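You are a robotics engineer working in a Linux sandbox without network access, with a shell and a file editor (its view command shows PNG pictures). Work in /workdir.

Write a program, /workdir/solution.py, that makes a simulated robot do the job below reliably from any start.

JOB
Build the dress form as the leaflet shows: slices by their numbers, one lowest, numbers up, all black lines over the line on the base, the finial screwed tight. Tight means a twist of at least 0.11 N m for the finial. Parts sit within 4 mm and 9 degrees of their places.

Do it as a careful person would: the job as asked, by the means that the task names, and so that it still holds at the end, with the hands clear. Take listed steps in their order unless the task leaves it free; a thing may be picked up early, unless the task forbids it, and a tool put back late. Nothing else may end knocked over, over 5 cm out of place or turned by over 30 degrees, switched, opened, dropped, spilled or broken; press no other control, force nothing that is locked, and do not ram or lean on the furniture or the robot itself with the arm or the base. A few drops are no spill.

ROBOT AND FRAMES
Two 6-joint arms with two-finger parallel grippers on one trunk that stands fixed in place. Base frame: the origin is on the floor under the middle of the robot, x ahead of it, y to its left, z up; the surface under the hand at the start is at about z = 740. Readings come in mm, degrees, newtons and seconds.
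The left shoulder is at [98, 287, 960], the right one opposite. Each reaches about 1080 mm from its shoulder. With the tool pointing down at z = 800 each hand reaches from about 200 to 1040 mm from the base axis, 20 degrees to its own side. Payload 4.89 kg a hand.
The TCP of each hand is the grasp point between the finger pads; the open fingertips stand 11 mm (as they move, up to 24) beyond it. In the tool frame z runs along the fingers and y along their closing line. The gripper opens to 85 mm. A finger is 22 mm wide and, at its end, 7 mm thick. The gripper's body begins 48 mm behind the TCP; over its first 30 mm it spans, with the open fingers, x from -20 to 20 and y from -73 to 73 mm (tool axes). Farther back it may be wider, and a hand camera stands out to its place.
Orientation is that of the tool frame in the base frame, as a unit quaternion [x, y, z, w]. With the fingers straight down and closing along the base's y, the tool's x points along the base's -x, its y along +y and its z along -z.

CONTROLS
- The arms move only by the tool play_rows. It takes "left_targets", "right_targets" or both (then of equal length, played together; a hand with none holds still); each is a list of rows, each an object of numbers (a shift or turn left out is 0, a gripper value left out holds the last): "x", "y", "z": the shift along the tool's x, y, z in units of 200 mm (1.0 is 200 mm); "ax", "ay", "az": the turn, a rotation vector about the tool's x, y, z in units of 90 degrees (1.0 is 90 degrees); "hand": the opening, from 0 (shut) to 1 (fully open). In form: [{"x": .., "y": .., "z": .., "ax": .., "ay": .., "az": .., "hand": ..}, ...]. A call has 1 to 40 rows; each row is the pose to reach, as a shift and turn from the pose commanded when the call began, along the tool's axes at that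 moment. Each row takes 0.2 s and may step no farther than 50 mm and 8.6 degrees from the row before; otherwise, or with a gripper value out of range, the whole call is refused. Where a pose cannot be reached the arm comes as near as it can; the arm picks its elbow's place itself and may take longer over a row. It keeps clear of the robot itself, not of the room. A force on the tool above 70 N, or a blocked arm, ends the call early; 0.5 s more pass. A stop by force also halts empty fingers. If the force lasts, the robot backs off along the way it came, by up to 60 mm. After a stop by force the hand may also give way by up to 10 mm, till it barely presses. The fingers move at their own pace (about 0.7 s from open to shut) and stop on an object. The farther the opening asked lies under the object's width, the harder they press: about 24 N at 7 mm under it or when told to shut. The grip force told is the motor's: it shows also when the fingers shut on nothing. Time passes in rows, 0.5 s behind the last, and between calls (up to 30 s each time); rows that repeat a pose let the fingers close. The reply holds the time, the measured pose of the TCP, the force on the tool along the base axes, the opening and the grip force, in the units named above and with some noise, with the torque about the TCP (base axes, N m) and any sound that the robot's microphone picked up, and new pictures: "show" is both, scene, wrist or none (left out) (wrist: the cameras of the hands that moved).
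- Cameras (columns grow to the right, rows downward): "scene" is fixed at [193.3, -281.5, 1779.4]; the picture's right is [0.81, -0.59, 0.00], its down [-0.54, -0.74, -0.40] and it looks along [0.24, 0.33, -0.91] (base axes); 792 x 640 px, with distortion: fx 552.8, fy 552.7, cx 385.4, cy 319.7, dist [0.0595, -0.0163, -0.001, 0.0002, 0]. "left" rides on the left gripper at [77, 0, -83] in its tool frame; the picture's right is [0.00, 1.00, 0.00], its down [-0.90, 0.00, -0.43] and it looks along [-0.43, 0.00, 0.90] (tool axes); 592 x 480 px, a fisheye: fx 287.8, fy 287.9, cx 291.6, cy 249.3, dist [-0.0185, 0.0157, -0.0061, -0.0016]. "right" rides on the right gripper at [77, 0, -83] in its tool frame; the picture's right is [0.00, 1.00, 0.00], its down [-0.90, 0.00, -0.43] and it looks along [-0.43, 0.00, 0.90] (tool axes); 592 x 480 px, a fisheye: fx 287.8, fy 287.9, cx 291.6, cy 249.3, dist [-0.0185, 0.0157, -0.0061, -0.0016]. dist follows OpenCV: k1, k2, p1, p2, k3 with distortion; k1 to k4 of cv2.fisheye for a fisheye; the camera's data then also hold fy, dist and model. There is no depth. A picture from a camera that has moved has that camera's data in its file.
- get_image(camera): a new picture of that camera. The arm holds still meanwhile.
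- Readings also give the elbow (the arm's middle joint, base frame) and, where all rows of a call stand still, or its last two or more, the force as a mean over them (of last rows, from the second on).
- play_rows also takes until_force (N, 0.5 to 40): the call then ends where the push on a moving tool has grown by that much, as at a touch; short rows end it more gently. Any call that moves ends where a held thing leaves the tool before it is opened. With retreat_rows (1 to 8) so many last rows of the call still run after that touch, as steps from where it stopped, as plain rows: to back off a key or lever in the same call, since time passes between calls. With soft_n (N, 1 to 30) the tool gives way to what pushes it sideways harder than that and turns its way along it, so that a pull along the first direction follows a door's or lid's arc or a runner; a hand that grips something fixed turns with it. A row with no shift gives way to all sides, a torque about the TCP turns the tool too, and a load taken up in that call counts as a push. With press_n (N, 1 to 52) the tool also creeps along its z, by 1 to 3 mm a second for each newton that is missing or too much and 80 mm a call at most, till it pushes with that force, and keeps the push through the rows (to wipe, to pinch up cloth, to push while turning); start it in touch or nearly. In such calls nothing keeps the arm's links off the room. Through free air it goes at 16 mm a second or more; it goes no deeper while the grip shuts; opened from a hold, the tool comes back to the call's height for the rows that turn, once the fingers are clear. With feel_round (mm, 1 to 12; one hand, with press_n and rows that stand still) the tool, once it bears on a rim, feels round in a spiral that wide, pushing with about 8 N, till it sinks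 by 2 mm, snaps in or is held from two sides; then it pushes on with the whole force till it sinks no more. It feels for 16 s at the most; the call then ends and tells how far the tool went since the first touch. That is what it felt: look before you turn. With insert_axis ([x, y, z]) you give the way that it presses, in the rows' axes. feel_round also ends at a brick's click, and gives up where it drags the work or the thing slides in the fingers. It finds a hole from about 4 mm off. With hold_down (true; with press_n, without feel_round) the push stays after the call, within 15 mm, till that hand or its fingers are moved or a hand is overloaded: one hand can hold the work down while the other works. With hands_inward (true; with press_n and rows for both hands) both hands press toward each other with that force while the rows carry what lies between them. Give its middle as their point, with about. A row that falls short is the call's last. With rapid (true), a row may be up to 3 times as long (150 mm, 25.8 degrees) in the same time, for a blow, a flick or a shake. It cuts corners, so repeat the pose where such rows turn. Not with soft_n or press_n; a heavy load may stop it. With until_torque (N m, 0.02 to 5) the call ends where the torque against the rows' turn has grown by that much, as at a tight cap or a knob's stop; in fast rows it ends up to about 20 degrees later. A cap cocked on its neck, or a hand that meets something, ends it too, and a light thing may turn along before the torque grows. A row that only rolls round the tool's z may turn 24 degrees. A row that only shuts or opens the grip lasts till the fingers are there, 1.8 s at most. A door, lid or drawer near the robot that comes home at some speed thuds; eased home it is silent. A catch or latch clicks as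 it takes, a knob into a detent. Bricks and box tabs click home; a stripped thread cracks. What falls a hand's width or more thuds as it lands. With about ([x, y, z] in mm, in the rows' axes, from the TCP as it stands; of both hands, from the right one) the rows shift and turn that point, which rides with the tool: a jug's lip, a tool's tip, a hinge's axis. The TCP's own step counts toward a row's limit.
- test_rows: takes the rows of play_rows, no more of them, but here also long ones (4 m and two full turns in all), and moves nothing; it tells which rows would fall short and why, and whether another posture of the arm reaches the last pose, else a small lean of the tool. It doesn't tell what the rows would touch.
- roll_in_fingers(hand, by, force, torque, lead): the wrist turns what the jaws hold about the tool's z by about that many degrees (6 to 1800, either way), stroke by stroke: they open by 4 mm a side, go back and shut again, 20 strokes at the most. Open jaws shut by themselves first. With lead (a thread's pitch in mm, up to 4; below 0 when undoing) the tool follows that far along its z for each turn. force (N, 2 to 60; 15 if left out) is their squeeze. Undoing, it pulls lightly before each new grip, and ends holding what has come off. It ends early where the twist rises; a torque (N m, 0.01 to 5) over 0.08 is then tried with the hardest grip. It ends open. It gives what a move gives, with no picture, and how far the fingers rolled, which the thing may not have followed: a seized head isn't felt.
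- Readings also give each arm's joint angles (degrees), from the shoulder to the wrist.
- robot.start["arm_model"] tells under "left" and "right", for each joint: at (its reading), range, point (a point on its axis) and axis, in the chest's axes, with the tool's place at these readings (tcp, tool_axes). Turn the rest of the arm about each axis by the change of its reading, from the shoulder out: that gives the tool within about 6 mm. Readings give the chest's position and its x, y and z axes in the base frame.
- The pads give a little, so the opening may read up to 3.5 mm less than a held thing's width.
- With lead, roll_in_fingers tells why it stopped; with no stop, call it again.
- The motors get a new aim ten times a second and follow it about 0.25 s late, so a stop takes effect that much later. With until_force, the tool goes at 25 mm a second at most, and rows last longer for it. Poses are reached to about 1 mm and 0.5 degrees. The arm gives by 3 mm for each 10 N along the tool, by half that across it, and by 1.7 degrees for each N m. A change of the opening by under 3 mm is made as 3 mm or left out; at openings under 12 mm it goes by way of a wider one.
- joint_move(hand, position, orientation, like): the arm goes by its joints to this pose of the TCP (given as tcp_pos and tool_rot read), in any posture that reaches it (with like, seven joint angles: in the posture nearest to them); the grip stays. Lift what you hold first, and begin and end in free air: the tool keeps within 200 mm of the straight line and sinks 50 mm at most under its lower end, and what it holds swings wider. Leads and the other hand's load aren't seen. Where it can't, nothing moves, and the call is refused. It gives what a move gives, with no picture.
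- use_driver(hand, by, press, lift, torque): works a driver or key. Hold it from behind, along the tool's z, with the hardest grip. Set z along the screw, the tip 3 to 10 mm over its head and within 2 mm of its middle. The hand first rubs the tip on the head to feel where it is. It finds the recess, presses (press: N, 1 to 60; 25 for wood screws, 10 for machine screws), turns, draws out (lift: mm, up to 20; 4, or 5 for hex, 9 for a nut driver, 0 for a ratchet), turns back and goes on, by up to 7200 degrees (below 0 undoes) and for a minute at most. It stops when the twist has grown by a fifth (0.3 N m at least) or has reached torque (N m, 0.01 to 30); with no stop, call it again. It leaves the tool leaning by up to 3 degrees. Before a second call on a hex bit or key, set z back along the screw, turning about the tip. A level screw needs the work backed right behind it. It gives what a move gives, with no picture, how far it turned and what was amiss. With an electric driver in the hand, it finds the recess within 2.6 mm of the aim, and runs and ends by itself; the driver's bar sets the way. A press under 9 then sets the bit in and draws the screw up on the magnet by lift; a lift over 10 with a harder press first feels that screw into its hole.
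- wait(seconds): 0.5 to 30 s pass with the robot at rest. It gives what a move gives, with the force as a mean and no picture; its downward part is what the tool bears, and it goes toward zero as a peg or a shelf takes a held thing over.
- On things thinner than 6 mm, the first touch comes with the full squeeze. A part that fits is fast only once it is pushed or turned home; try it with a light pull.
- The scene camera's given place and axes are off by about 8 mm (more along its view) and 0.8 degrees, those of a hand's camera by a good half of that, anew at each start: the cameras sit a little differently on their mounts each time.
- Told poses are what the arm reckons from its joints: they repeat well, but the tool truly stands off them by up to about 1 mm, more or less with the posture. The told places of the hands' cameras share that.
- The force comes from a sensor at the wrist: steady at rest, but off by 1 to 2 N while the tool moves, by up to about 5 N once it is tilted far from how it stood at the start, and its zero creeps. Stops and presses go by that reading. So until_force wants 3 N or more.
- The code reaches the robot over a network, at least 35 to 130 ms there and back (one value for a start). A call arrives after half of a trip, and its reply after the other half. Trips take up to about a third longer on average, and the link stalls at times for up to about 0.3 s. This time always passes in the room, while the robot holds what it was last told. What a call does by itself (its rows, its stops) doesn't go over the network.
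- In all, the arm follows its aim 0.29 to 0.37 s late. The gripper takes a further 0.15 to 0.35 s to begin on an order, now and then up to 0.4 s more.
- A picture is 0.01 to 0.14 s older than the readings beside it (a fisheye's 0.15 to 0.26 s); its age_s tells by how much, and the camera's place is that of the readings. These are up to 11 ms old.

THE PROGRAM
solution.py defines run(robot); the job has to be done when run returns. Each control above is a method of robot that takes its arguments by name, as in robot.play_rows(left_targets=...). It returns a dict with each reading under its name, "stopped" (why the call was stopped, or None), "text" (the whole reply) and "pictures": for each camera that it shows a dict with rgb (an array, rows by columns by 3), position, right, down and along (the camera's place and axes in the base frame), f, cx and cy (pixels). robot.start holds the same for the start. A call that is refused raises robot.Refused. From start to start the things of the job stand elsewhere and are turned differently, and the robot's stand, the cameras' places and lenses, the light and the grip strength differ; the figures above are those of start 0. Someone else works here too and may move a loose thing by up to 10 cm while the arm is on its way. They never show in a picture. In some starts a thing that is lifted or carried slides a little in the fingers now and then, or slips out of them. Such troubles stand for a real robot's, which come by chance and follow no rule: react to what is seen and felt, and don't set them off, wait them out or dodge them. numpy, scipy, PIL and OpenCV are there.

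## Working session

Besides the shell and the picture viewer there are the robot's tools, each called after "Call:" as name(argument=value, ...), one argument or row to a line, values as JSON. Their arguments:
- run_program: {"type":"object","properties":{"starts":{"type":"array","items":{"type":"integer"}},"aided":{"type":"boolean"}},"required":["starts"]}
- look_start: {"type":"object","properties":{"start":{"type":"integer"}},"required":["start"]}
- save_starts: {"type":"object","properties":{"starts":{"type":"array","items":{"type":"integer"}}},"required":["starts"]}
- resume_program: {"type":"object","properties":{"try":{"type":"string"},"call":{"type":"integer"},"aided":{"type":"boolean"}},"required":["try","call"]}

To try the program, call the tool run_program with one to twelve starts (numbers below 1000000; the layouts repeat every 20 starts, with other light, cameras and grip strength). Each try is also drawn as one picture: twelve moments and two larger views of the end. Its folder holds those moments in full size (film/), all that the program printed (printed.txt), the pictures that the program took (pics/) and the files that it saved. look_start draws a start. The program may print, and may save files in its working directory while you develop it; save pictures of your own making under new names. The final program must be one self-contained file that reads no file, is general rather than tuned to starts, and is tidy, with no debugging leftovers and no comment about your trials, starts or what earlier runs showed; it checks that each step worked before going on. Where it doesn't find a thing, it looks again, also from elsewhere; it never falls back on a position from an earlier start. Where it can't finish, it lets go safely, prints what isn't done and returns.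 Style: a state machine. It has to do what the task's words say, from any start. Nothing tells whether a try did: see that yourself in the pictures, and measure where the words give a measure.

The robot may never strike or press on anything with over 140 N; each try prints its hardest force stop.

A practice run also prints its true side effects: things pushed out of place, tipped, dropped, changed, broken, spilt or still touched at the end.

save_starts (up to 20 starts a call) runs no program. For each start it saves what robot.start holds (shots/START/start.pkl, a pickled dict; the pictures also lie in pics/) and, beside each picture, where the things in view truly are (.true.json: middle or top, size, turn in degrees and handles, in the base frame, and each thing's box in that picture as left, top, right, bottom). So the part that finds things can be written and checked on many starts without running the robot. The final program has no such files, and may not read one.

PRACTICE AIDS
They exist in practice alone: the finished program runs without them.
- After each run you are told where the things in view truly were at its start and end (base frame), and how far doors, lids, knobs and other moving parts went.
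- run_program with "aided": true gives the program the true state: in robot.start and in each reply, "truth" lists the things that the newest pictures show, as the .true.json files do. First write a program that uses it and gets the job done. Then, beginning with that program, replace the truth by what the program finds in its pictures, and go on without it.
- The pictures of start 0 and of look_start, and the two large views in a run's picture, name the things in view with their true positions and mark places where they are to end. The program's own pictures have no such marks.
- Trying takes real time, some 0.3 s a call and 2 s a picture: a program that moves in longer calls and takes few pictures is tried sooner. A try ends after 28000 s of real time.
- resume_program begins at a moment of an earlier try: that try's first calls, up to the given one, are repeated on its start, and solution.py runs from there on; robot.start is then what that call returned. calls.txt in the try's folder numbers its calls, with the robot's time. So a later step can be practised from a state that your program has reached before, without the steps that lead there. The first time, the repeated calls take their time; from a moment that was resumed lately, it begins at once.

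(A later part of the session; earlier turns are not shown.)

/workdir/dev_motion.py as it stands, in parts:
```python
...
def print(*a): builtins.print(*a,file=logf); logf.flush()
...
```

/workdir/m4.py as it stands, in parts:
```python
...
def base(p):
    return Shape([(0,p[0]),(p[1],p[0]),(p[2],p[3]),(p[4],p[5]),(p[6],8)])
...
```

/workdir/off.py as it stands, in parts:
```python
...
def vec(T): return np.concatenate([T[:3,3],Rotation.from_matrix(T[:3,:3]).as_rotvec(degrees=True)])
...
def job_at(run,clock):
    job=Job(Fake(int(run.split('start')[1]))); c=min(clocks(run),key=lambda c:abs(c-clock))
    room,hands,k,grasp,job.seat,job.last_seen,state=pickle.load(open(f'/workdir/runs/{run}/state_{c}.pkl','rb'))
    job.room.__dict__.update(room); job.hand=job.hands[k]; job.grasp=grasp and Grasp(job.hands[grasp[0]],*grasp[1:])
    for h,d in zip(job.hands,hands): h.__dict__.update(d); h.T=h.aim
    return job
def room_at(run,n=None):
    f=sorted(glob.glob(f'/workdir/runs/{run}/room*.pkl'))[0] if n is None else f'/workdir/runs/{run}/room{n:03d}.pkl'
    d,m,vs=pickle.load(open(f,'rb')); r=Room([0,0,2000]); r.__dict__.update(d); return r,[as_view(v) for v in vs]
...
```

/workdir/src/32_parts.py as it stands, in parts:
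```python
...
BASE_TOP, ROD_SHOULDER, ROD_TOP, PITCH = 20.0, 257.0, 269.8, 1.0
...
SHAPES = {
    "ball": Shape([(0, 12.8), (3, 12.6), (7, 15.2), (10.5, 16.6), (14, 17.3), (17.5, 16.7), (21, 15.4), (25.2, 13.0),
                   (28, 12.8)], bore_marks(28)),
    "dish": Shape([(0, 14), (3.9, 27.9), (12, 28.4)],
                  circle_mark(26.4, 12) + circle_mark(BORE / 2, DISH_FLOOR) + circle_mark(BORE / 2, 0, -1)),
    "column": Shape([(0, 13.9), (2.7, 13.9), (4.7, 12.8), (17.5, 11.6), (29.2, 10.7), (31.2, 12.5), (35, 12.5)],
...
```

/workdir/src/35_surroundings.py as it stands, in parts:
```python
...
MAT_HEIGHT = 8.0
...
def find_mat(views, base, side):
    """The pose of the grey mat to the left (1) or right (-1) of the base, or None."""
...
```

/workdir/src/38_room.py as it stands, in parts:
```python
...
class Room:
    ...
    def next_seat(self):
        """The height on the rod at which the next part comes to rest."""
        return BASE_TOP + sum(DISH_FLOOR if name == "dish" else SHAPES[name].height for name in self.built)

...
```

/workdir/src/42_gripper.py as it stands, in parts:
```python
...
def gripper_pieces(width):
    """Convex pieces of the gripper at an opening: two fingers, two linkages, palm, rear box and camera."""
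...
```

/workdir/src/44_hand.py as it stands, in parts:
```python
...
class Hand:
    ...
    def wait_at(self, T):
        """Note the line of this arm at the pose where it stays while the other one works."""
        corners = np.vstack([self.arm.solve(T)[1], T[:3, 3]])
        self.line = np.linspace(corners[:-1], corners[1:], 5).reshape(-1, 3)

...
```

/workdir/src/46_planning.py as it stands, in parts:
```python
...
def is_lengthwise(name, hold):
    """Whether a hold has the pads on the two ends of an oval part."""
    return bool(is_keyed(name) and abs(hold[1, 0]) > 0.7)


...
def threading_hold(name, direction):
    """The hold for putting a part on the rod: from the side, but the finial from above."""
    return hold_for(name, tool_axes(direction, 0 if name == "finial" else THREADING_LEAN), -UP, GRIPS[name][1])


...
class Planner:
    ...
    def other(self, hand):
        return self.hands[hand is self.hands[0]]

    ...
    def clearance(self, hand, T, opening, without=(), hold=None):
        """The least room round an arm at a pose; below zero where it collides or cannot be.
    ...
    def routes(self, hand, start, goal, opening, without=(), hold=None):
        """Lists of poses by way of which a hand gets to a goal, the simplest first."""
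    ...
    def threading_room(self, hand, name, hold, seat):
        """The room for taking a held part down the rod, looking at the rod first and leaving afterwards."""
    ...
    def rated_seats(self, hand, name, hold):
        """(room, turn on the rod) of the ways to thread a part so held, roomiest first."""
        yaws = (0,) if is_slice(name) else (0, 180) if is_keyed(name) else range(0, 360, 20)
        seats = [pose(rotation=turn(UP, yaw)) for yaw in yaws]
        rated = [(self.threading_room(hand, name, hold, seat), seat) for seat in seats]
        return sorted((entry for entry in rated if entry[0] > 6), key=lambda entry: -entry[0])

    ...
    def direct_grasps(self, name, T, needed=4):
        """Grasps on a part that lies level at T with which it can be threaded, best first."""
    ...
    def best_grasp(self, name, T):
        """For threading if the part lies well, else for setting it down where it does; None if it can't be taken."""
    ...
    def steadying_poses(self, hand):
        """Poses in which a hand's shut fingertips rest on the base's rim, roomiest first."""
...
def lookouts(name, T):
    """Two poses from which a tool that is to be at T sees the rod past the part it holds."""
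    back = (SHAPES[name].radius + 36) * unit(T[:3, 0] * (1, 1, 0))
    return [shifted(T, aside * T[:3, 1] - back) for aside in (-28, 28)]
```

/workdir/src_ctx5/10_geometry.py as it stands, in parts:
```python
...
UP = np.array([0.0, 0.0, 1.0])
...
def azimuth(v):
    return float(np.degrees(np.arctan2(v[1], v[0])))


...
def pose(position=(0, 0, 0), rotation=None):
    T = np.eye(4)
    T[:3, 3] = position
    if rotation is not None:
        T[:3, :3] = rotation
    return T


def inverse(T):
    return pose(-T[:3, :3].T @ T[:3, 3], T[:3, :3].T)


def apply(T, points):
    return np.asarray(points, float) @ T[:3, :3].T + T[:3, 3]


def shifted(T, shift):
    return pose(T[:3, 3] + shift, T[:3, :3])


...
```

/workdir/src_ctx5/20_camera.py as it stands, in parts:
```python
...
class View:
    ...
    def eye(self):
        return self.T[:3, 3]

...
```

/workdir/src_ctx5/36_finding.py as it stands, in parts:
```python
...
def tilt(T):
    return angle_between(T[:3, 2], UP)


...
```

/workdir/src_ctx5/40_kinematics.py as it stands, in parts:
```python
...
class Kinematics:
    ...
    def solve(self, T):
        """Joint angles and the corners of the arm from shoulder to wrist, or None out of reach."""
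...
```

```bash
cd /workdir; cat src/60_job.py
```

```text
# ----------------------------------------------------------------------------- the job

SURVEY = [  # for the left hand: a spot measured from the base, the tool's direction and lean, the distance
    ((110, 130), 180, 0, 380), ((90, 310), 180, 10, 280), ((-20, 330), 230, 20, 270), ((-130, 330), 270, 5, 270),
    ((-130, 170), 240, 25, 270), ((-40, 220), 170, 25, 270), ((20, 190), 115, 15, 330), ((180, 60), 150, 0, 400)]
STEEP_VIEWS = [(180, 0), (120, 25), (240, 25), (60, 25), (300, 25), (90, 5), (270, 5), (0, 25), (180, 25)]
SLANT_VIEWS = [(toward, 72) for toward in (90, 30, 270, 330, 130, 230, 0)]
TIGHT = 0.17  # N m, with a margin over what the job asks for
PATIENCE = 12  # how often a state may be entered for one part


def best(fits):
    """The (pose, support) pair with the most support."""
    return max(fits, key=lambda result: result[1])


class Job:
    """The state machine: each state is a method that returns the next one."""

    def __init__(self, robot):
        self.robot = robot
        self.hands = [Hand(robot, side) for side in ("left", "right")]
        self.room = Room(robot.start["pictures"]["scene"]["position"])
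        self.planner = Planner(self.room, self.hands)
        self.hand = self.hands[0]  # the hand that is at work on the part
        self.holder = None  # the hand that holds the base down
        self.grasp = self.seat = None  # how the part is taken, and how it is to be turned on the rod
        self.origin = None  # the tool's pose over the place from which the part was taken
        self.tight = False
        self.views, self.last_seen, self.visits = [], {}, Counter()

    @property
    def name(self):
        """The part whose turn it is."""
        return next(iter(self.room.unbuilt()), None)

    def run(self):
        state = self.start
        state = dev_resume(self) or state  #DEV
        while state:
            self.visits[self.name, state] += 1
            if self.turn_of(state) > PATIENCE:
                state = self.give_up
            dev_state(self, state)  #DEV
            try:
                if self.holder and state not in (self.align, self.engage, self.tighten, self.release):
                    self.free_base()
                state = state()
            except (Trouble, self.robot.Refused, ValueError) as trouble:
                note('TROUBLE', trouble, '' if isinstance(trouble, Trouble) else __import__('traceback').format_exc())  #DEV
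                state = self.recover

    def turn_of(self, state):
        return self.visits[self.name, state]

    # ---- getting about

    def ways(self, hand, goal, opening):
        """Clear routes for a hand: straight ones, then one by way of its home."""
        outfit = (hand.width, [hand.part], hand.hold) if hand.part else (opening,)
        yield from islice(self.planner.routes(hand, hand.aim, goal, *outfit), 5)
        out, on = (next(self.planner.routes(hand, A, B, *outfit), None)
                   for A, B in ((hand.aim, hand.home), (hand.home, goal)))
        if out and on:
            yield out + on

    def go(self, hand, goal, opening=FULL_OPENING):
        """Take a hand to a pose, with the other one at its post; tells whether there was a clear route."""
        for way in self.ways(hand, goal, max(opening, hand.opening)):
            self.park(self.planner.other(hand))
            if hand.can_follow(way):
                hand.opening = hand.opening if hand.part else opening
                hand.move(*way)
                return True
        return False

    def park(self, hand):
        if hand is not self.holder and gap(hand.aim, hand.home)[0] > 5:
            way = next(filter(hand.can_follow, self.ways(hand, hand.home, hand.opening)), None)
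            if way is None:
                raise Trouble("no clear way home")
            hand.move(*way)

    def free_base(self):
        """Take the hand that holds the base down away, round the other one."""
        holder, self.holder = self.holder, None
        holder.wait_at(holder.home)
        self.hand.wait_at(self.hand.aim)
        try:
            holder.move(shifted(holder.aim, HOVER * UP))
            self.park(holder)
        finally:
            self.hand.wait_at(self.hand.home)

    def look_from(self, hand, T):
        """A list with one picture from this pose, or an empty one if the hand can't get there."""
        return [hand.look()] if self.planner.clearance(hand, T, FULL_OPENING) > 15 and self.go(hand, T) else []

    def look_around(self, spot, distance, count, directions=STEEP_VIEWS):
        """Pictures of a spot from several sides, taken with an empty hand."""
        views = []
        for hand in sorted(self.hands, key=lambda hand: np.linalg.norm(hand.aim[:3, 3] - spot)):
            for toward, lean in directions:
                if len(views) < count and not hand.part:
                    views += self.look_from(hand, viewpoint(spot, toward, lean, distance))
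        return views

    def sweep(self, hand, shift):
        """Pictures of a hand's half of the table, each from as near its viewpoint as the room allows."""
        views, side = [], -hand.arm.mirror[1]
        for (x, y), toward, lean, distance in SURVEY:
            spot, toward = self.room.base[:3, 3] + (x + shift, side * (y + shift), 0), side * (toward + shift)
            ways = ((toward, lean, distance), (toward, 0, distance), (180, 0, distance), (180, 0, distance + 80))
            views += next(filter(None, (self.look_from(hand, viewpoint(spot, *way)) for way in ways)), [])
        return views

    def place_base(self, views):
        """Note where the base stands and how it is turned; tells whether the pictures show both."""
        base = find_base(views, self.room.table) if views else None
        if base is None:
            return False
        line, contrast = find_line(base, best_views(views, base[:3, 3], 8))
        self.room.base = pose(base[:3, 3], turn(UP, line + 90) if contrast > 0.08 else self.room.base[:3, :3])
        note('base', vec(self.room.base), round(contrast, 2))  #DEV
        return contrast > 0.08

    def forget(self, name):
        if name in self.room.loose:
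            self.last_seen[name] = self.room.loose.pop(name)[:3, 3]

    # ---- states: getting to know the table

    def start(self):
        for hand in self.hands:
            hand.move(shifted(hand.aim, max(0, 1120 - hand.aim[2, 3]) * UP), hand.home)
        return self.find_room

    def find_room(self):
        """From high up, find the base and the wall."""
        room, ahead = self.room, 60 * ((self.turn_of(self.find_room) - 1) % 5)
        for hand in self.hands:
            self.park(hand)
        overview, views = View(self.robot.get_image(camera="scene")["pictures"]["scene"]), []
        for hand in self.hands:
            if ahead:
                self.go(hand, shifted(hand.home, (ahead, 0, -80)))
            views.append(hand.look())
        room.base = find_base(views + [overview], room.table)
        if room.base is None:
            return self.find_room
        room.wall = find_wall(views, room.base)
        note('base', room.base[:3, 3], 'wall', room.wall)  #DEV
        return self.survey

    def survey(self):
        """Look over the table with both hands: calibrate their cameras and find everything on it."""
        room, self.views = self.room, []
        for hand in self.hands:
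            views = self.sweep(hand, 15.0 * ((self.turn_of(self.survey) - 1) % 4))
            grid = level_grid(room.base[:3, 3] + (0, -220 * hand.arm.mirror[1], MAT_HEIGHT), (270, 330), 1.0)
            hand.mount, agreeing = find_mount(views, grid)
            note('mount', hand.side, len(views), vec(hand.mount), agreeing)  #DEV
            if agreeing < 60:
                return self.find_room
            for view in views:
                view.T = view.told @ hand.mount
            self.views += views
        if not self.place_base(self.views):
            return self.find_room
        mats, room.leaflet = [find_mat(self.views, room.base, side) for side in (1, -1)], find_leaflet(self.views, room.base)
        if any(T is None for T in mats + [room.leaflet]):
            return self.survey
        room.mats = mats
        note('mats', *[vec(m) for m in room.mats], 'leaflet', vec(room.leaflet))  #DEV
        room.loose = find_parts(room.unbuilt(), self.views, room, room.base[:3, 3], (280, 560))
        note('missing', room.missing()); keep_room(self)  #DEV
        return self.search if room.missing() else self.plan

    def search(self):
        """Look for the parts whose places aren't known: round where they were, then all over the table."""
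        room = self.room

        def look_near(spot, distance, half):
            views = self.look_around(np.append(spot[:2], room.table + MAT_HEIGHT), distance, 3)
            if views:
                room.loose.update(find_parts(room.missing(), views, room, spot, half))
                self.views = views + self.views[:30]

        for name in room.missing():
            if name in self.last_seen and name not in room.loose:
                look_near(self.last_seen.pop(name), 270, 170)
        if room.missing():
            shift = 15.0 * (self.turn_of(self.search) % 4 - 1)
            self.views = [view for hand in self.hands for view in self.sweep(hand, shift)]
            room.loose = find_parts(room.unbuilt(), self.views, room, room.base[:3, 3], (300, 600))
        if self.name not in room.loose:
            spots = Plan(self.views, room.base[:3, 3] + 15 * UP, (300, 600)).small_things()
            for spot in [spot for spot in spots if room.holds(spot) and not covered(spot, room.things())][:6]:
                if self.name not in room.loose:
                    look_near(spot, 190, 70)
        note('still missing', room.missing()); keep_room(self)  #DEV
        return self.plan if self.name in room.loose else self.inspect

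    # ---- states: taking a part

    def plan(self):
        """Choose a hand and a grasp for the part whose turn it is."""
        if self.name not in self.room.loose:
            return self.search
        self.grasp = self.planner.best_grasp(self.name, self.room.loose[self.name])
        if self.grasp is None:
            note('NO GRASP', vec(self.room.loose[self.name]))  #DEV
            self.forget(self.name)
            return self.search
        self.hand = self.grasp.hand
        g, T = self.grasp, self.room.loose[self.name]; note('grasp', g.hand.side, vec(T), 'tool az', round(azimuth((T @ inverse(g.hold))[:, 0])), 'lean', round(180 - tilt(T @ inverse(g.hold))), 'direct' if g.rest is None else f'restage {tilt(g.rest):.0f}', round(g.opening), 'LENGTHWISE' * is_lengthwise(self.name, g.hold))  #DEV
        return self.approach

    def approach(self):
        """Hover over the part and see that it and its neighbours still lie as they did."""
        name, hand, room = self.name, self.hand, self.room
        shape, before = SHAPES[name], room.loose[name]
        self.planner.failed.append(before @ inverse(self.grasp.hold))
        if not self.go(hand, shifted(self.planner.failed[-1], HOVER * UP), self.grasp.opening):
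            self.park(hand)
            return self.plan
        self.planner.failed.pop()
        view = hand.look()
        T, quality = refit(name, before, [view], room, (6, 3, 2, 1, 1))
        if not is_level(T) and gap(T @ pose(shape.middle), before @ pose(shape.middle))[0] < 3:
            T = refit(name, T, [view] * 2 + best_views(self.views, T[:3, 3], 3), room, (2, 1, 1))[0]
        note('seen', vec(inverse(before) @ T), round(quality, 2), is_level(T)); snap(name + ' pre', view, [(shape, T)], T)  #DEV
        moved = [other for other in room.loose if other != name and has_gone(other, view, room)]
        if quality < 0.25 or (is_slice(name) and tilt(T) < 60 and not shows_number(name, T, view)):
            moved.append(name)
        else:
            room.loose[name] = T
        for other in moved:
            note('moved', other)  #DEV
            self.forget(other)
        if moved:
            return self.search
        suits = is_level(T) if self.grasp.rest is None else gap(T, before)[1] < 12
        return self.grip if suits and self.planner.pick_room(hand, name, T, self.grasp.hold)[0] > 1 else self.plan

    def grip(self):
        """Come down round the part, take it and lift it."""
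        name, hand, hold = self.name, self.hand, self.grasp.hold
        tool = self.room.loose[name] @ inverse(hold)
        self.origin = shifted(tool, HOVER * UP)
        self.planner.failed.append(tool)
        if max(gap(hand.aim, self.origin)) > 2.5:
            hand.move(self.origin)
        self.forget(name)
        if hand.feel(tool, 4) or not hand.shut(grip_width(name, hold), is_slice(name)):
            hand.set_opening(self.grasp.opening)
            hand.move(self.origin)
            return self.search
        self.planner.failed.pop()
        hand.part, hand.hold = name, hold
        hand.move(self.origin)
        return self.align if self.grasp.rest is None else self.set_down

    def see_hold(self, view):
        """Find the held part in a picture and note how it sits between the fingers; tells whether it is there."""
        hand, name = self.hand, self.name
        shape, T, lengthwise = SHAPES[name], hand.T @ hand.hold, is_lengthwise(name, hand.hold)
        width, pivot = grip_span(name, lengthwise)
        if is_slice(name):
            share = np.clip(hand.width / (width + 0.3), 0.8, 1)
            shape = shape.scaled(share, 1) if lengthwise else shape.scaled(1, share)
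        axes = np.column_stack([np.cross(hand.T[:3, 1], T[:3, 2]), hand.T[:3, 1], T[:3, 2]])
        seen, quality = fit(shape, T, [view], (3, 2, 1, 1), (2, 1, 0.3, 0.1, 0.15, 1.5), pivot, axes)
        loose = (6, 1, 1, 0.3, 0.3, 8) if name in ("neck", "cap") else (6, 1, 1, 3, 12, 8)
        slid, better = best(fit(shape, shifted(T, axes @ slip), [view], (6, 4, 2, 1, 1), loose, pivot, axes)
                            for slip in ((0, 0, 0), (-6, 0, 0), (6, 0, 0), (0, 0, -6)))
        tight_quality = quality  #DEV
        if better > quality + 0.09:
            seen, quality = slid, better
        note('hold', vec(inverse(pose(T[:3, 3], axes)) @ seen @ pose(rotation=T[:3, :3].T @ axes)), round(quality, 2), round(tight_quality, 2)); snap(name + ' held', view, [(shape, seen)], seen)  #DEV
        if quality > 0.2:
            hand.hold = inverse(hand.T) @ seen
        return quality > 0.2

    def set_down(self):
        """Put the held part on a free spot, or else where it was, to take it anew from there."""
        name, hand, room = self.name, self.hand, self.room
        shape, rest = SHAPES[name], np.eye(3) if self.grasp.rest is None else self.grasp.rest
        goals = (self.planner.place_for(hand, name, hold, rest, hand.aim, onward)
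                 for hold, onward in ((hand.hold, True), (self.grasp.hold, True), (self.grasp.hold, False)))
        if not (any(self.go(hand, goal[1]) for goal in goals if goal) or self.go(hand, self.origin)):
            raise Trouble("no place for the part")
        self.see_hold(hand.look())
        hand.move(shifted(hand.aim, (15 - room.height_over(shape, hand.aim @ hand.hold)) * UP))
        hand.feel(shifted(hand.aim, (-2 - room.height_over(shape, hand.aim @ hand.hold)) * UP), 3, 1.5)
        T = hand.T @ hand.hold
        hand.let_go(grip_width(name, hand.hold, 16))
        room.loose[name] = levelled(shape, T, room)
        if tilt(T) > 25:
            self.forget(name)
        hand.move(shifted(hand.aim, (HOVER + shape.radius * (tilt(T) > 30)) * UP))
        return self.plan

    # ---- states: putting a part on the rod

    def on_rod(self, height):
        """The tool pose at which the held part is on the rod's line at this height."""
        return self.room.base @ pose(height * UP) @ self.seat @ inverse(self.hand.hold)

    def height(self):
        """How high the held part's lower end is over the table."""
        return (inverse(self.room.base) @ self.hand.T @ self.hand.hold)[2, 3]

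    def at_height(self, height):
        return shifted(self.hand.aim, (height - self.height()) * UP)

    def see_rod(self, views):
        """Find the rod's end in two pictures and correct the base's place by it; tells whether it is there."""
        room = self.room
        members = [(rod_end(max(225, room.next_seat() + 2)), np.eye(4))]
        members += [(SHAPES[top], T) for top, T in list(room.built.items())[-1:] if room.next_seat() > 235]
        ahead = unit((room.base[:3, 3] - (views[0].eye + views[1].eye) / 2) * (1, 1, 0))
        fits = [fit(Assembly(members), shifted(room.base, shift * ahead), views, (4, 2, 1, 1),
                    (3, 3, 0.01, 0.001, 0.001, 0.01), ROD_TOP * UP) for shift in (0, -2.5, 2.5)]
        base, quality = best(fits)
        note('rod', *[(np.array([ahead, np.cross(UP, ahead)]) @ (f[0] - room.base)[:3, 3], round(f[1], 2)) for f in fits]); [snap(self.name + ' rod', v, [(Assembly(members), base)], base @ pose(260 * UP)) for v in views]  #DEV
        if quality > 0.2:
            room.base = pose((*base[:2, 3], room.table), room.base[:3, :3])
        return quality > 0.2

    def wants_holder(self):
        return self.name == "finial" and not self.holder and self.turn_of(self.steady) < PATIENCE / 2

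    def align(self):
        """Beside the rod's end, see where it and the held part are."""
        name, hand = self.name, self.hand
        if self.wants_holder():
            return self.steady
        goal = self.planner.seat_for(hand, name, hand.hold, hand.aim)
        if goal is None or not self.go(hand, goal[1]):
            self.planner.failed += [goal[1]] if goal else []
            return self.set_down
        self.seat, views, tools = goal[0], [hand.look()], [hand.T]
        hand.move(lookouts(name, self.on_rod(ROD_TOP + 10))[1])
        views.append(hand.look())
        if not self.see_hold(views[1]) or tilt(hand.T @ hand.hold) > 4:
            return self.set_down
        for view, tool in zip(views, tools + [hand.T]):
            view.hide(apply(tool @ hand.hold, SHAPES[name].wall.reshape(-1, 3)))
        if not self.see_rod(views):
            return self.find_form
        if self.planner.threading_room(hand, name, hand.hold, self.seat) < 3:
            return self.set_down
        hand.move(self.on_rod(ROD_TOP + 10), self.on_rod(ROD_TOP + 3), pace=0.5)
        note('rel', vec(inverse(self.seat) @ inverse(self.room.base) @ hand.T @ hand.hold))  #DEV
        return self.engage if name == "finial" else self.thread

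    def find_form(self):
        """The form isn't where it was: find its base anew with an empty hand."""
        self.hand.move(shifted(self.hand.aim, 70 * UP))
        for distance in (560, 380):
            self.place_base(self.look_around(self.room.base[:3, 3], distance, 4))
        return self.align if self.hand.part else self.inspect

    def thread(self):
        """Bring the part's hole over the stud and down past the rod's shoulder."""
        hand, past = self.hand, max(self.room.next_seat() + 4, ROD_SHOULDER - 18)
        for height, force, stride in ((ROD_TOP - 4, 3, 1), (past, 6, 2)):
            if self.height() > height + 1 and hand.feel(self.at_height(height), force, stride):
                note('BLOCKED at', round(self.height(), 1))  #DEV
                hand.press(5, feel_round=3)
                note('felt to', vec(inverse(self.seat) @ inverse(self.room.base) @ hand.T @ hand.hold))  #DEV
                if self.height() > height + (2 if height == past else -1):
                    hand.move(self.at_height(ROD_TOP + 10), pace=0.3)
                    return self.align if self.turn_of(self.thread) % 2 else self.set_down
        return self.lower

    def lower(self):
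        """Guide the part down the rod until it sits."""
        hand, seat = self.hand, self.room.next_seat()
        for _ in range(3):
            if self.height() > seat + 14 and hand.feel(self.at_height(seat + 10), 7):
                note('CAUGHT at', round(self.height(), 1))  #DEV
                hand.press(5, feel_round=3)
        hand.feel(self.at_height(seat - 2), 4, 1.5)
        note('seated at', round(self.height() - seat, 1))  #DEV
        if self.height() > seat + 14:
            hand.move(self.at_height(ROD_TOP + 10), pace=0.3)
            return self.set_down
        return self.release

    def is_seated(self, views):
        """Whether the pictures show the part on top of those before it; if so, it is noted as built."""
        name, room = self.name, self.room
        place = pose(room.next_seat() * UP) @ (np.eye(4) if self.seat is None or is_slice(name) else self.seat)

        def seen(part, T):
            return best(fit(SHAPES[part], shifted(room.base @ T, shift), views, (3, 2, 1, 1), (2, 2, 0.3, 0.3, 0.3, 2))
                        for shift in [0] + [2.5 * heading(toward) for toward in range(0, 360, 90)])

        T, quality = seen(name, place)
        beneath = [seen(top, P)[1] for top, P in list(room.built.items())[-1:]
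                   if SHAPES[top].radius < 1.5 * SHAPES[name].radius]
        note('built', vec(inverse(room.base @ place) @ T), round(quality, 2), np.array(beneath)); snap(name + ' built', views[0], [(SHAPES[name], T)], T)  #DEV
        if quality < max(beneath + [0.26 if is_slice(name) else 0.32]):
            return False
        room.base = shifted(room.base, 0.6 * (T - room.base)[:3, 3] * (1, 1, 0))
        room.built[name], self.seat = place, None
        return True

    def release(self):
        """Let go, draw back, and see that the part sits where it belongs."""
        hand = self.hand
        hand.let_go(grip_width(self.name, self.grasp.hold, 14))
        hand.move(hand.aim @ pose(-70 * UP))
        return self.plan if self.name != "finial" and self.is_seated([hand.look()]) else self.inspect

    def inspect(self):
        """Look from several sides whether the part is on the rod."""
        if self.name == "finial":
            return self.check_finial
        views = self.look_around(apply(self.room.base, self.room.next_seat() * UP), 300, 3)
        if views and self.is_seated(views):
            return self.plan
        self.last_seen.setdefault(self.name, self.room.base[:3, 3])
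        return self.search

    # ---- states: the finial

    def steady(self):
        """Hold the base down with the free hand, so that it doesn't turn with the finial."""
        holder = self.planner.other(self.hand)
        for T in self.planner.steadying_poses(holder)[:8]:
            if self.go(holder, shifted(T, HOVER * UP), 0):
                self.holder = holder
                holder.wait_at(T)
                holder.set_opening(0)
                touched = holder.feel(shifted(T, 8 * UP), 5) or holder.feel(shifted(T, -5 * UP), 4, 1.5)
                note('holder', azimuth(T[:, 0]), 180 - tilt(T), touched, (holder.T - T)[:3, 3])  #DEV
                if not touched or gap(holder.T, T)[0] > 6:
                    return self.find_form
                holder.press(15, 5, hold_down=True)
                break
        return self.align if self.hand.part else self.tighten

    def twist(self):
        """Turn the finial on by two turns at most, and tell the next state."""
        stopped = self.hand.twist(720, TIGHT)
        self.tight = bool(stopped) and "torque" in stopped
        return self.release if stopped else self.tighten

    def engage(self):
        """Set the finial on the stud and start its thread."""
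        if self.hand.feel(self.at_height(ROD_TOP - 6), 3, 1):
            note('finial at', self.height())  #DEV
            return self.twist()
        self.hand.move(self.at_height(ROD_TOP + 10), pace=0.3)
        return self.align

    def tighten(self):
        """Set the open hand round the finial anew, on the rod's line, and turn on."""
        hand, room = self.hand, self.room
        if self.wants_holder():
            return self.steady
        there = np.linalg.norm((hand.aim - room.base)[:2, 3]) < 15
        hold = threading_hold("finial", azimuth(hand.aim[:, 0]) if there else 180)
        tool = pose(apply(room.base, (room.next_seat() + 4) * UP)) @ inverse(hold)
        if not (there or self.go(hand, shifted(tool, HOVER * UP), grip_width("finial", hold, 14))):
            raise Trouble("no way to the finial")
        snap('screw', hand.look(), [(SHAPES['finial'], pose(apply(room.base, (room.next_seat() + 4) * UP)))], pose(apply(room.base, (room.next_seat() + 14) * UP)))  #DEV
        hand.move(tool, pace=0.5)
        return self.twist()

    def check_finial(self):
        """See from the side that the finial is on the stud and has come down on the cap."""
        room, shape = self.room, SHAPES["finial"]
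        seat = room.base @ pose(room.next_seat() * UP)
        views = self.look_around(apply(seat, shape.middle), 200, 2, SLANT_VIEWS)
        T, quality = best(fit(shape, shifted(seat, rise * UP), views, (4, 3, 2, 1, 1), (2, 2, 3, 0.3, 0.3, 0.01))
                          for rise in (0, 4, 8))
        note('finial seen', vec(inverse(seat) @ T), round(quality, 2), self.tight); [snap('finial built', v, [(shape, T)], T) for v in views]  #DEV
        if quality < 0.25:
            self.last_seen.setdefault("finial", room.base[:3, 3])
            return self.search
        room.base = shifted(room.base, (T - seat)[:3, 3] * (1, 1, 0))
        if not self.tight or T[2, 3] > seat[2, 3] + 3.5:
            return self.tighten
        room.built["finial"] = pose(room.next_seat() * UP)
        return self.finish

    # ---- states: the end, and trouble

    def recover(self):
        """After a move that went wrong: get clear, and go on from what is now in the hand."""
        hand, room = self.hand, self.room
        hand.call([hand.aim] * 2)
        if not room.mats:
            return self.start
        off_rod = np.linalg.norm((hand.T - room.base)[:2, 3])
        if hand.part and hand.squeeze > 0.8:
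            on_rod = np.linalg.norm((hand.T @ hand.hold - room.base)[:2, 3]) < 10
            hand.move(shifted(hand.aim, max(20, (ROD_TOP + 15 - self.height()) * on_rod) * UP), pace=0.3)
            return self.set_down
        if hand.part:
            self.last_seen[hand.part] = hand.T[:3, 3]
        if hand.part or hand.squeeze > 0.8:
            hand.let_go(max(hand.width + 14, grip_width(self.name, self.grasp.hold, 14)))
        for each in self.hands:
            backs = [T for T in (each.aim @ pose(-70 * UP), shifted(each.aim, 70 * UP))
                     if gap(each.aim, each.home)[0] > 5 and self.planner.clearance(each, T, each.opening) > 0]
            if backs:
                each.move(backs[0], pace=0.5)
        if self.name is None:
            return self.finish
        return self.inspect if off_rod < 110 and self.name not in room.loose else self.plan

    def finish(self):
        for hand in self.hands:
            self.park(hand)
        print("The dress form is built.")

    def give_up(self):
        """Put down what is held, clear the hands and tell what is left to do."""
        for step in [self.set_down] * bool(self.hand.part) + [partial(self.park, hand) for hand in self.hands]:
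            with suppress(Trouble, self.robot.Refused, ValueError):
                step()
        print("Not done:", ", ".join(self.room.unbuilt()) or "taking the hands back")


def run(robot):
    Job(robot).run()
```

```bash
cd /workdir; cat off.py; cat dev_tail.py; cat head_dev.py; cat mk.sh; ls runs/ | tr '\n' ' '; ls runs/011_start10 | head -50 | tr '\n' ' '
```

```text
import os; os.environ['OMP_NUM_THREADS']='1'
import glob, sys
exec(open('/workdir/head_dev.py').read())
for _f in sorted(glob.glob('/workdir/src/*.py')): exec(compile(open(_f).read(),_f,'exec'))
from dev import loadpic, truth, mont
import dev
np.set_printoptions(precision=2,suppress=True,linewidth=180)
DEBUG=False
def note(*a):
    if DEBUG: print(*a)
def snap(*a,**k): pass
def keep_room(*a): pass
def vec(T): return np.concatenate([T[:3,3],Rotation.from_matrix(T[:3,:3]).as_rotvec(degrees=True)])
def as_view(d):
    v=View.__new__(View); v.__dict__.update(d); return v
def load(run,n):
    d,T=pickle.load(open(f'/workdir/runs/{run}/s{n:03d}.pkl','rb')); return as_view(d),T
def snaps(run,pat): return [(int(os.path.basename(f)[1:4]),os.path.basename(f)[5:-4]) for f in sorted(glob.glob(f'/workdir/runs/{run}/s???_{pat}.jpg'))]
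class Fake:
    class Refused(Exception): pass
    def __init__(s,n): s.start=dev.start(n%20)
    def test_rows(s,**k): return {'text':'','stopped':None}
def clocks(run): return sorted(float(f.split('state_')[1][:-4]) for f in glob.glob(f'/workdir/runs/{run}/state_*.pkl'))
def job_at(run,clock):
    job=Job(Fake(int(run.split('start')[1]))); c=min(clocks(run),key=lambda c:abs(c-clock))
    room,hands,k,grasp,job.seat,job.last_seen,state=pickle.load(open(f'/workdir/runs/{run}/state_{c}.pkl','rb'))
    job.room.__dict__.update(room); job.hand=job.hands[k]; job.grasp=grasp and Grasp(job.hands[grasp[0]],*grasp[1:])
    for h,d in zip(job.hands,hands): h.__dict__.update(d); h.T=h.aim
    return job
def room_at(run,n=None):
    f=sorted(glob.glob(f'/workdir/runs/{run}/room*.pkl'))[0] if n is None else f'/workdir/runs/{run}/room{n:03d}.pkl'
    d,m,vs=pickle.load(open(f,'rb')); r=Room([0,0,2000]); r.__dict__.update(d); return r,[as_view(v) for v in vs]
def overlay(v,things,c,mm=30,size=300):
    c=np.array(c,float); uv=v.project(c); d=np.linalg.norm(c-v.eye); h=mm/d*v.focal[0]; k=size/2/h
    M=np.array([[k,0,size/2-uv[0]*k],[0,k,size/2-uv[1]*k]])
    rgb=v.rgb[:,:,::-1].copy(); rgb[v.hidden>0,2]=np.maximum(rgb[v.hidden>0,2],90)
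    im=cv2.warpAffine(rgb,M,(size,size),flags=cv2.INTER_CUBIC)
    im=(255*(im/255.)**0.7).astype(np.uint8)
    for sh,T in things:
        P=apply(T,sh.edges(apply(inverse(T),v.eye))[0])
        for p in (v.project(P)-uv)*k+size/2: cv2.circle(im,(int(p[0]*16),int(p[1]*16)),12,(0,255,0),-1,cv2.LINE_AA,4)
    return im
def grid(ims,cols,out='/workdir/tmp/a.png'):
    ims=list(ims); h,w=ims[0].shape[:2]; ims+= [np.zeros_like(ims[0])]*(-len(ims)%cols)
    cv2.imwrite(out,np.vstack([np.hstack(ims[i:i+cols]) for i in range(0,len(ims),cols)]))
def label(im,t): cv2.putText(im,str(t),(3,14),cv2.FONT_HERSHEY_SIMPLEX,0.45,(0,0,255),1,cv2.LINE_AA); return im
import os
np.set_printoptions(precision=2, suppress=True, linewidth=200)
_log = open('log.txt', 'w'); _n = [0]; _t0 = time.time()
def note(*a):
    print(*a, file=_log); _log.flush()
def vec(T): return np.concatenate([T[:3, 3], Rotation.from_matrix(T[:3, :3]).as_rotvec(degrees=True)])
def snap(tag, v, things, T, mm=45, size=300):
    c = apply(T, (0, 0, 6)); uv = v.project(c); k = size / 2 / (mm / np.linalg.norm(c - v.eye) * v.focal[0])
    rgb = v.rgb[:, :, ::-1].copy(); rgb[v.hidden > 0, 2] = np.maximum(rgb[v.hidden > 0, 2], 70)
    im = cv2.warpAffine(rgb, np.array([[k, 0, size / 2 - uv[0] * k], [0, k, size / 2 - uv[1] * k]]), (size, size), flags=cv2.INTER_CUBIC)
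    im = (255 * (im / 255.) ** 0.7).astype(np.uint8)
    for sh, P in things:
        for p in (v.project(apply(P, sh.edges(apply(inverse(P), v.eye))[0])) - uv) * k + size / 2:
            cv2.circle(im, (int(p[0] * 16), int(p[1] * 16)), 12, (0, 255, 0), -1, cv2.LINE_AA, 4)
    _n[0] += 1; cv2.imwrite(f"s{_n[0]:03d}_{tag.replace(' ', '_')}.jpg", im)
    pickle.dump(({k: x for k, x in v.__dict__.items() if k != 'tones'}, T), open(f"s{_n[0]:03d}.pkl", 'wb'))
    note('   snap', _n[0])
def keep_room(job):
    _n[0] += 1
    pickle.dump((job.room.__dict__, [h.mount for h in job.hands], [{k: x for k, x in v.__dict__.items() if k != 'tones'} for v in job.views[:18]]), open(f'room{_n[0]:03d}.pkl', 'wb'))
RESUME = None
def dev_state(job, state, keep=False):
    clock = max(h.reply['clock'] for h in job.hands)
    if not keep: note(f"== {job.name} {state.__name__} {clock} cpu {time.process_time():.0f}")
    if keep or state.__name__ in ('plan', 'steady'):
        hands = [{k: getattr(h, k) for k in ('mount', 'aim', 'opening', 'part', 'hold')} for h in job.hands]
        grasp = job.grasp and (job.hands.index(job.grasp.hand), *job.grasp[1:])
        pickle.dump((job.room.__dict__, hands, job.hands.index(job.hand), grasp, job.seat, job.last_seen, state.__name__), open(f"state_{clock}.pkl", 'wb'))
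def dev_resume(job):
    if RESUME:
        clock = job.robot.start['clock']; import glob
        f = min(glob.glob(f'/workdir/runs/{RESUME}/state_*.pkl'), key=lambda f: abs(float(f.split('state_')[1][:-4]) - clock)); note('resume', f, clock)
        room, hands, k, grasp, job.seat, job.last_seen, state = pickle.load(open(f, 'rb'))
        job.room.__dict__.update(room); job.hand = job.hands[k]; job.origin = job.hand.home; job.grasp = grasp and Grasp(job.hands[grasp[0]], *grasp[1:])
        for h, d in zip(job.hands, hands): h.__dict__.update(d)
        return getattr(job, state)
from collections import Counter, namedtuple
from contextlib import suppress
from functools import cached_property, lru_cache, partial
from itertools import chain, combinations, islice, product

import cv2
import numpy as np
from scipy.spatial.distance import cdist
from scipy.spatial.transform import Rotation

import pickle, time  #DEV
#!/bin/sh
# dev build: ./mk.sh [extra.py]
cat head_dev.py src/*.py dev_tail.py $1 > solution.py; python3 -m py_compile solution.py
002_start3 003_start0 004_start0 004_start1 004_start10 004_start11 004_start14 004_start15 004_start16 004_start2 004_start3 004_start4 004_start7 004_start8 005_start0 005_start20 006_start0 007_start0 008_start0 009_start0 009_start1 009_start11 009_start15 010_start1 011_start1 011_start10 011_start12 011_start13 011_start17 011_start18 011_start19 011_start5 011_start6 011_start9 012_start1 calls.txt film.png log.txt printed.txt room001.pkl room012.pkl room015.pkl room018.pkl room027.pkl room073.pkl room083.pkl s002.pkl s002_ball_pre.jpg s003.pkl s003_ball_held.jpg s004.pkl s004_ball_rod.jpg s005.pkl s005_ball_built.jpg s006.pkl s006_dish_pre.jpg s007.pkl s007_dish_held.jpg s008.pkl s008_dish_rod.jpg s009.pkl s009_dish_built.jpg s010.pkl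 s010_column_pre.jpg s011.pkl s011_column_held.jpg s013.pkl s013_column_pre.jpg s014.pkl s014_column_held.jpg s016.pkl s016_column_pre.jpg s017.pkl s017_column_held.jpg s019.pkl s019_column_pre.jpg s020.pkl s020_column_held.jpg s021.pkl s021_column_pre.jpg s022.pkl s022_column_held.jpg s023.pkl s023_column_rod.jpg s024.pkl 
```

```bash
cd /workdir; cat > t38.py <<'E'
from off import *
import off, signal
class TO(Exception): pass
def h(*a): raise TO()
signal.signal(signal.SIGALRM,h)
for f in sorted(glob.glob('runs/011*/room001.pkl')):
    run=f.split('/')[1]; job=job_at(run,0); room=job.room; room.mats=[find_mat(room_at(run,1)[1],room.base,s) for s in (1,-1)]
    out=[]; t=time.time()
    for name in list(SHAPES):
        if name not in room.loose: out.append('?'); room.built[name]=pose(room.next_seat()*UP); continue
        for h in job.hands: h.aim=h.home
        signal.alarm(8)
        try: g=job.planner.best_grasp(name,room.loose[name])
        except TO:
            g=None; print('TIMEOUT',run,name,vec(room.loose[name]),'base',vec(room.base),'direct',len(job.planner.direct_grasps(name,room.loose[name])),flush=True)
        signal.alarm(0)
        out.append('NONE:'+name if g is None else g.hand.side[0]+('' if g.rest is None else '*')+'L'*is_lengthwise(name,g.hold))
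        if name=='finial':
            for h in job.hands:
                ps=job.planner.steadying_poses(h); out.append(f'[{len(ps)} '+' '.join(f'{azimuth(T[:,0]):.0f}/{180-tilt(T):.0f}/{len(next(job.planner.routes(h,h.home,shifted(T,45*UP),85),[]))}' for T in ps[:2])+']')
                h.wait_at(ps[0]); o=job.planner.other(h); out.append(str(len(job.planner.rated_seats(o,'finial',threading_hold('finial',0))))); h.wait_at(h.home)
        del room.loose[name]; room.built[name]=pose(room.next_seat()*UP)
    print(run,room.base[:2,3].round(),' '.join(out),round(time.time()-t),flush=True)
E
timeout 500 python3 t38.py
```

```text
011_start1 [493. -96.] l* l l r* r r r* l l r l r l r l* l l* r r [20 -60/60/1 -75/60/1] 17 [22 60/60/1 60/50/1] 17 10
TIMEOUT 011_start10 plate [ 471.03 -243.12  748.      0.      0.     82.72] base [ 570.87 -116.77  740.     -0.     -0.   -169.5 ] direct 0
TIMEOUT 011_start10 slice 1 [ 450.14 -510.32  748.26    7.43   -6.64   52.35] base [ 570.87 -116.77  740.     -0.     -0.   -169.5 ] direct 0
TIMEOUT 011_start10 slice 2 [387.08 181.42 748.     0.     0.   -89.26] base [ 570.87 -116.77  740.     -0.     -0.   -169.5 ] direct 0
TIMEOUT 011_start10 slice 3 [ 378.92 -239.    748.      0.      0.     -4.62] base [ 570.87 -116.77  740.     -0.     -0.   -169.5 ] direct 0
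TIMEOUT 011_start10 slice 4 [ 514.35  286.21  748.     -0.     -0.   -179.88] base [ 570.87 -116.77  740.     -0.     -0.   -169.5 ] direct 0
TIMEOUT 011_start10 slice 5 [ 569.45   22.41  747.24    8.23   17.2  -131.98] base [ 570.87 -116.77  740.     -0.     -0.   -169.5 ] direct 0
TIMEOUT 011_start10 slice 6 [ 339.13 -475.55  748.     -0.     -0.   -158.73] base [ 570.87 -116.77  740.     -0.     -0.   -169.5 ] direct 0
TIMEOUT 011_start10 slice 7 [ 362.15  290.05  748.     -0.     -0.   -106.42] base [ 570.87 -116.77  740.     -0.     -0.   -169.5 ] direct 0
TIMEOUT 011_start10 slice 8 [ 444.43 -324.33  748.      0.      0.    -84.98] base [ 570.87 -116.77  740.     -0.     -0.   -169.5 ] direct 0
TIMEOUT 011_start10 slice 9 [466.07 176.83 748.    -0.    -0.   -94.7 ] base [ 570.87 -116.77  740.     -0.     -0.   -169.5 ] direct 0
TIMEOUT 011_start10 slice 10 [ 346.25 -353.69  748.      0.      0.    -44.  ] base [ 570.87 -116.77  740.     -0.     -0.   -169.5 ] direct 0
TIMEOUT 011_start10 slice 11 [635.42 267.03 748.     0.     0.    41.46] base [ 570.87 -116.77  740.     -0.     -0.   -169.5 ] direct 0
TIMEOUT 011_start10 slice 12 [361.86  94.77 748.     0.     0.    11.92] base [ 570.87 -116.77  740.     -0.     -0.   -169.5 ] direct 0
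011_start10 [ 571. -117.] r l l* NONE:plate NONE:slice 1 NONE:slice 2 NONE:slice 3 NONE:slice 4 NONE:slice 5 NONE:slice 6 NONE:slice 7 NONE:slice 8 NONE:slice 9 NONE:slice 10 NONE:slice 11 NONE:slice 12 l r r* [20 -75/60/1 -60/60/1] 17 [27 60/60/1 60/50/1] 17 109
011_start12 [532. -80.] r l l* r r l r l* l r l r l r l l l r r* [20 -75/60/1 -60/50/1] 17 [22 60/60/1 60/50/1] 17 9
011_start13 [677. -21.] r l l r* l l r l l* l l l l r* l* l l r r [21 -60/60/1 -60/50/1] 17 [22 60/60/1 60/50/1] 17 8
011_start17 [679. -18.] r l l r r l r* l* l* r* l r* l r* l r l r r [24 -60/60/1 -75/60/1] 17 [23 60/60/1 60/50/1] 17 8
011_start18 [437. -52.] r NONE:dish l* r r* l* r l* l* r l* r l* r l* NONE:slice 12 l* r r [28 -60/60/1 -75/60/1] 17 [29 60/50/1 75/60/1] 17 16
011_start19 [479. -56.] r l l r r* l r l l r r r l* r l l* l r r [23 -60/60/1 -75/60/1] 17 [24 60/60/1 60/50/1] 17 7
011_start5 [433. -74.] r l l r r l r l l* r*L l*L r* l r l* r l r r [23 -75/60/1 -60/60/1] 17 [26 75/60/1 105/60/1] 16 12
011_start6 [715. -64.] r l l r* r l* r l* l* r l* r* l* r l* l* l* r r [19 -60/60/1 -60/50/1] 17 [24 60/60/1 75/60/1] 8 10
```

```bash
cd /workdir; cat > t39.py <<'E'
from off import *
run='011_start10'; job=job_at(run,0); room=job.room; room.mats=[find_mat(room_at(run,1)[1],room.base,s) for s in (1,-1)]
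P=job.planner
def detail(hand,T,opening,without):
    links=P.links(hand,T)
    if links is None: return None, hand.arm.solve(T) and hand.arm.solve(T)[0]
    _,centres,radii=links
    gripper = apply(T, np.concatenate(gripper_pieces(round(opening))))
    points = np.concatenate([centres, gripper]); radii = np.concatenate([radii, np.zeros(len(points) - len(radii))])
    others = P.other(hand).line
    outer, outer_radii = points[14::4], radii[14::4]
    own = np.concatenate([centres[:10], np.linspace(centres[0] - 250 * UP, centres[0], 4)])
    return np.array([room.clearance(points, radii, without),room.clearance(centres, radii[:len(centres)], room.loose),(centres[:, 2] - radii[:len(centres)]).min() - room.table - MAT_HEIGHT,
                   (np.maximum(points[:, 0] - 175, points[:, 2] - 790) - radii)[7:].min(),
                   (cdist(points[:len(centres)], others).min(1) - radii[:len(centres)]).min() - 90,
                   (cdist(outer, others).min(1) - outer_radii).min() - 90,
                   (cdist(outer[1:], own).min(1) - outer_radii[1:]).min() - 88]), links[0]
for n in ('ball','dish','column'): del room.loose[n]; room.built[n]=pose(room.next_seat()*UP)
name='plate'
for hand in job.hands:
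  for d in (0,180):
    hold=threading_hold(name,d); seat=np.eye(4)
    heights = np.linspace(room.next_seat(), ROD_TOP + 10, 3)
    tools = [room.base @ pose(z * UP) @ seat @ inverse(hold) for z in heights]
    tools += [tools[0] @ pose(-70 * UP), *lookouts(name, tools[-1])]
    print(hand.side,d,P.threading_room(hand,name,hold,seat))
    for T in tools: print('  ',T[:3,3],*detail(hand,T,60,['form',name]))
E
python3 t39.py; grep -n "grasp" runs/011_start10/log.txt | head -12
```

```text
left 0 -99.0
   [ 581.1  -114.87  849.16] [ 23.44  23.44 125.12 245.76 309.96 321.04 204.36] [26.04 72.49 21.07 44.64 60.81 23.03]
   [ 581.1  -114.87  946.06] None None
   [ 581.1  -114.87 1042.96] None None
   [ 637.48 -104.42  889.31] None None
   [ 655.62 -129.53 1042.96] None None
   [ 645.42  -74.47 1042.96] None None
left 180 -11.87614723498723
   [ 560.64 -118.66  849.16] [175.93  55.91 122.59  80.59 137.99 153.99 183.66] [  50.14   48.35   94.32  177.68  135.55 -134.45]
   [ 560.64 -118.66  946.06] [224.62  55.91 149.9  177.49  66.98  82.98 198.17] [  50.14   38.68   93.68  167.37  135.55 -134.45]
   [ 560.64 -118.66 1042.96] [273.31 368.93 149.9  268.71  23.52  39.52 213.18] [  50.14   30.9    89.81  155.71  135.55 -134.45]
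   [ 504.26 -129.11  889.31] [245.29 113.25 149.9  126.83 100.41 116.41 193.58] [  54.78   41.83   98.04  170.71  138.08 -128.75]
   [ 486.12 -104.   1042.96] [336.9  382.16 149.9  254.94  42.26  58.26 215.06] [  54.82   24.71   98.62  154.15  138.1  -128.7 ]
   [ 496.33 -159.06 1042.96] [330.84 387.9  149.9  254.94 -11.88   4.12 222.11] [  56.9    30.78   88.45  147.99  139.13 -125.98]
right 0 -99.0
   [ 581.1  -114.87  849.16] [ 23.46  23.46 125.12 312.27 366.5  490.53 176.65] [15.74 56.17 52.69 53.98 85.71  3.01]
   [ 581.1  -114.87  946.06] [ 72.14  55.91 149.9  351.6  364.98 481.79 152.6 ] [15.74 52.18 45.72 43.01 85.71  3.01]
   [ 581.1  -114.87 1042.96] [120.83 120.83 149.9  377.89 364.87 477.2  125.43] [15.74 51.84 32.15 29.1  85.71  3.01]
   [ 637.48 -104.42  889.31] [ -5.56  -5.56 149.9  285.79 373.56 522.12 141.93] [15.39 66.21 26.92 38.23 86.    2.81]
   [ 655.62 -129.53 1042.96] None None
   [ 645.42  -74.47 1042.96] None None
right 180 -99.0
   [ 560.64 -118.66  849.16] None [  21.58   38.22  132.88  225.6    99.06 -173.59]
   [ 560.64 -118.66  946.06] None [  21.58   21.11  133.11  208.71   99.06 -173.59]
   [ 560.64 -118.66 1042.96] None [  21.58    6.87  129.04  190.4    99.06 -173.59]
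   [ 504.26 -129.11  889.31] None [  23.51   28.64  141.37  224.3   100.63 -172.45]
   [ 486.12 -104.   1042.96] [223.69 223.69 149.9  251.25 313.87 332.4  165.35] [  28.75    0.97  135.38  189.95  104.87 -169.29]
   [ 496.33 -159.06 1042.96] None [  18.96   -3.61  140.04  191.13   96.92 -175.12]
48:grasp right [ 621.16 -296.15  748.     -0.     -0.   -137.54] tool az -38 lean 55 direct 56
80:grasp left [648.85 169.14 748.     0.     0.   166.49] tool az 86 lean 55 direct 79
114:grasp left [672.11  25.83 753.95   3.12  94.55  -2.88] tool az 176 lean 30 restage 95 47
140:grasp right [ 437.75 -115.5   752.26    3.15   93.52   -2.86] tool az 176 lean 0 restage 94 47
169:grasp right [ 436.47 -115.34  752.65    3.46   93.4    -3.17] tool az 176 lean 0 restage 93 47
197:grasp right [ 435.76 -115.21  752.85    3.7    93.28   -3.39] tool az -175 lean 36 restage 16 36
217:grasp right [ 440.83 -116.43  740.      0.     -0.    -29.92] tool az 110 lean 55 direct 47
250:grasp left [ 471.03 -243.12  748.      0.      0.     82.72] tool az -97 lean 55 direct 65
286:grasp left [ 475.46 -241.34  748.      0.      0.     79.6 ] tool az -100 lean 55 direct 65
321:grasp right [ 450.14 -510.32  748.26    7.43   -6.64   52.35] tool az 52 lean 15 restage 0 72
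347:grasp left [ 435.86 -117.14  740.      0.     -0.     60.13] tool az -120 lean 55 direct 72
383:grasp left [387.08 181.42 748.     0.     0.   -89.26] tool az 91 lean 55 direct 61
```

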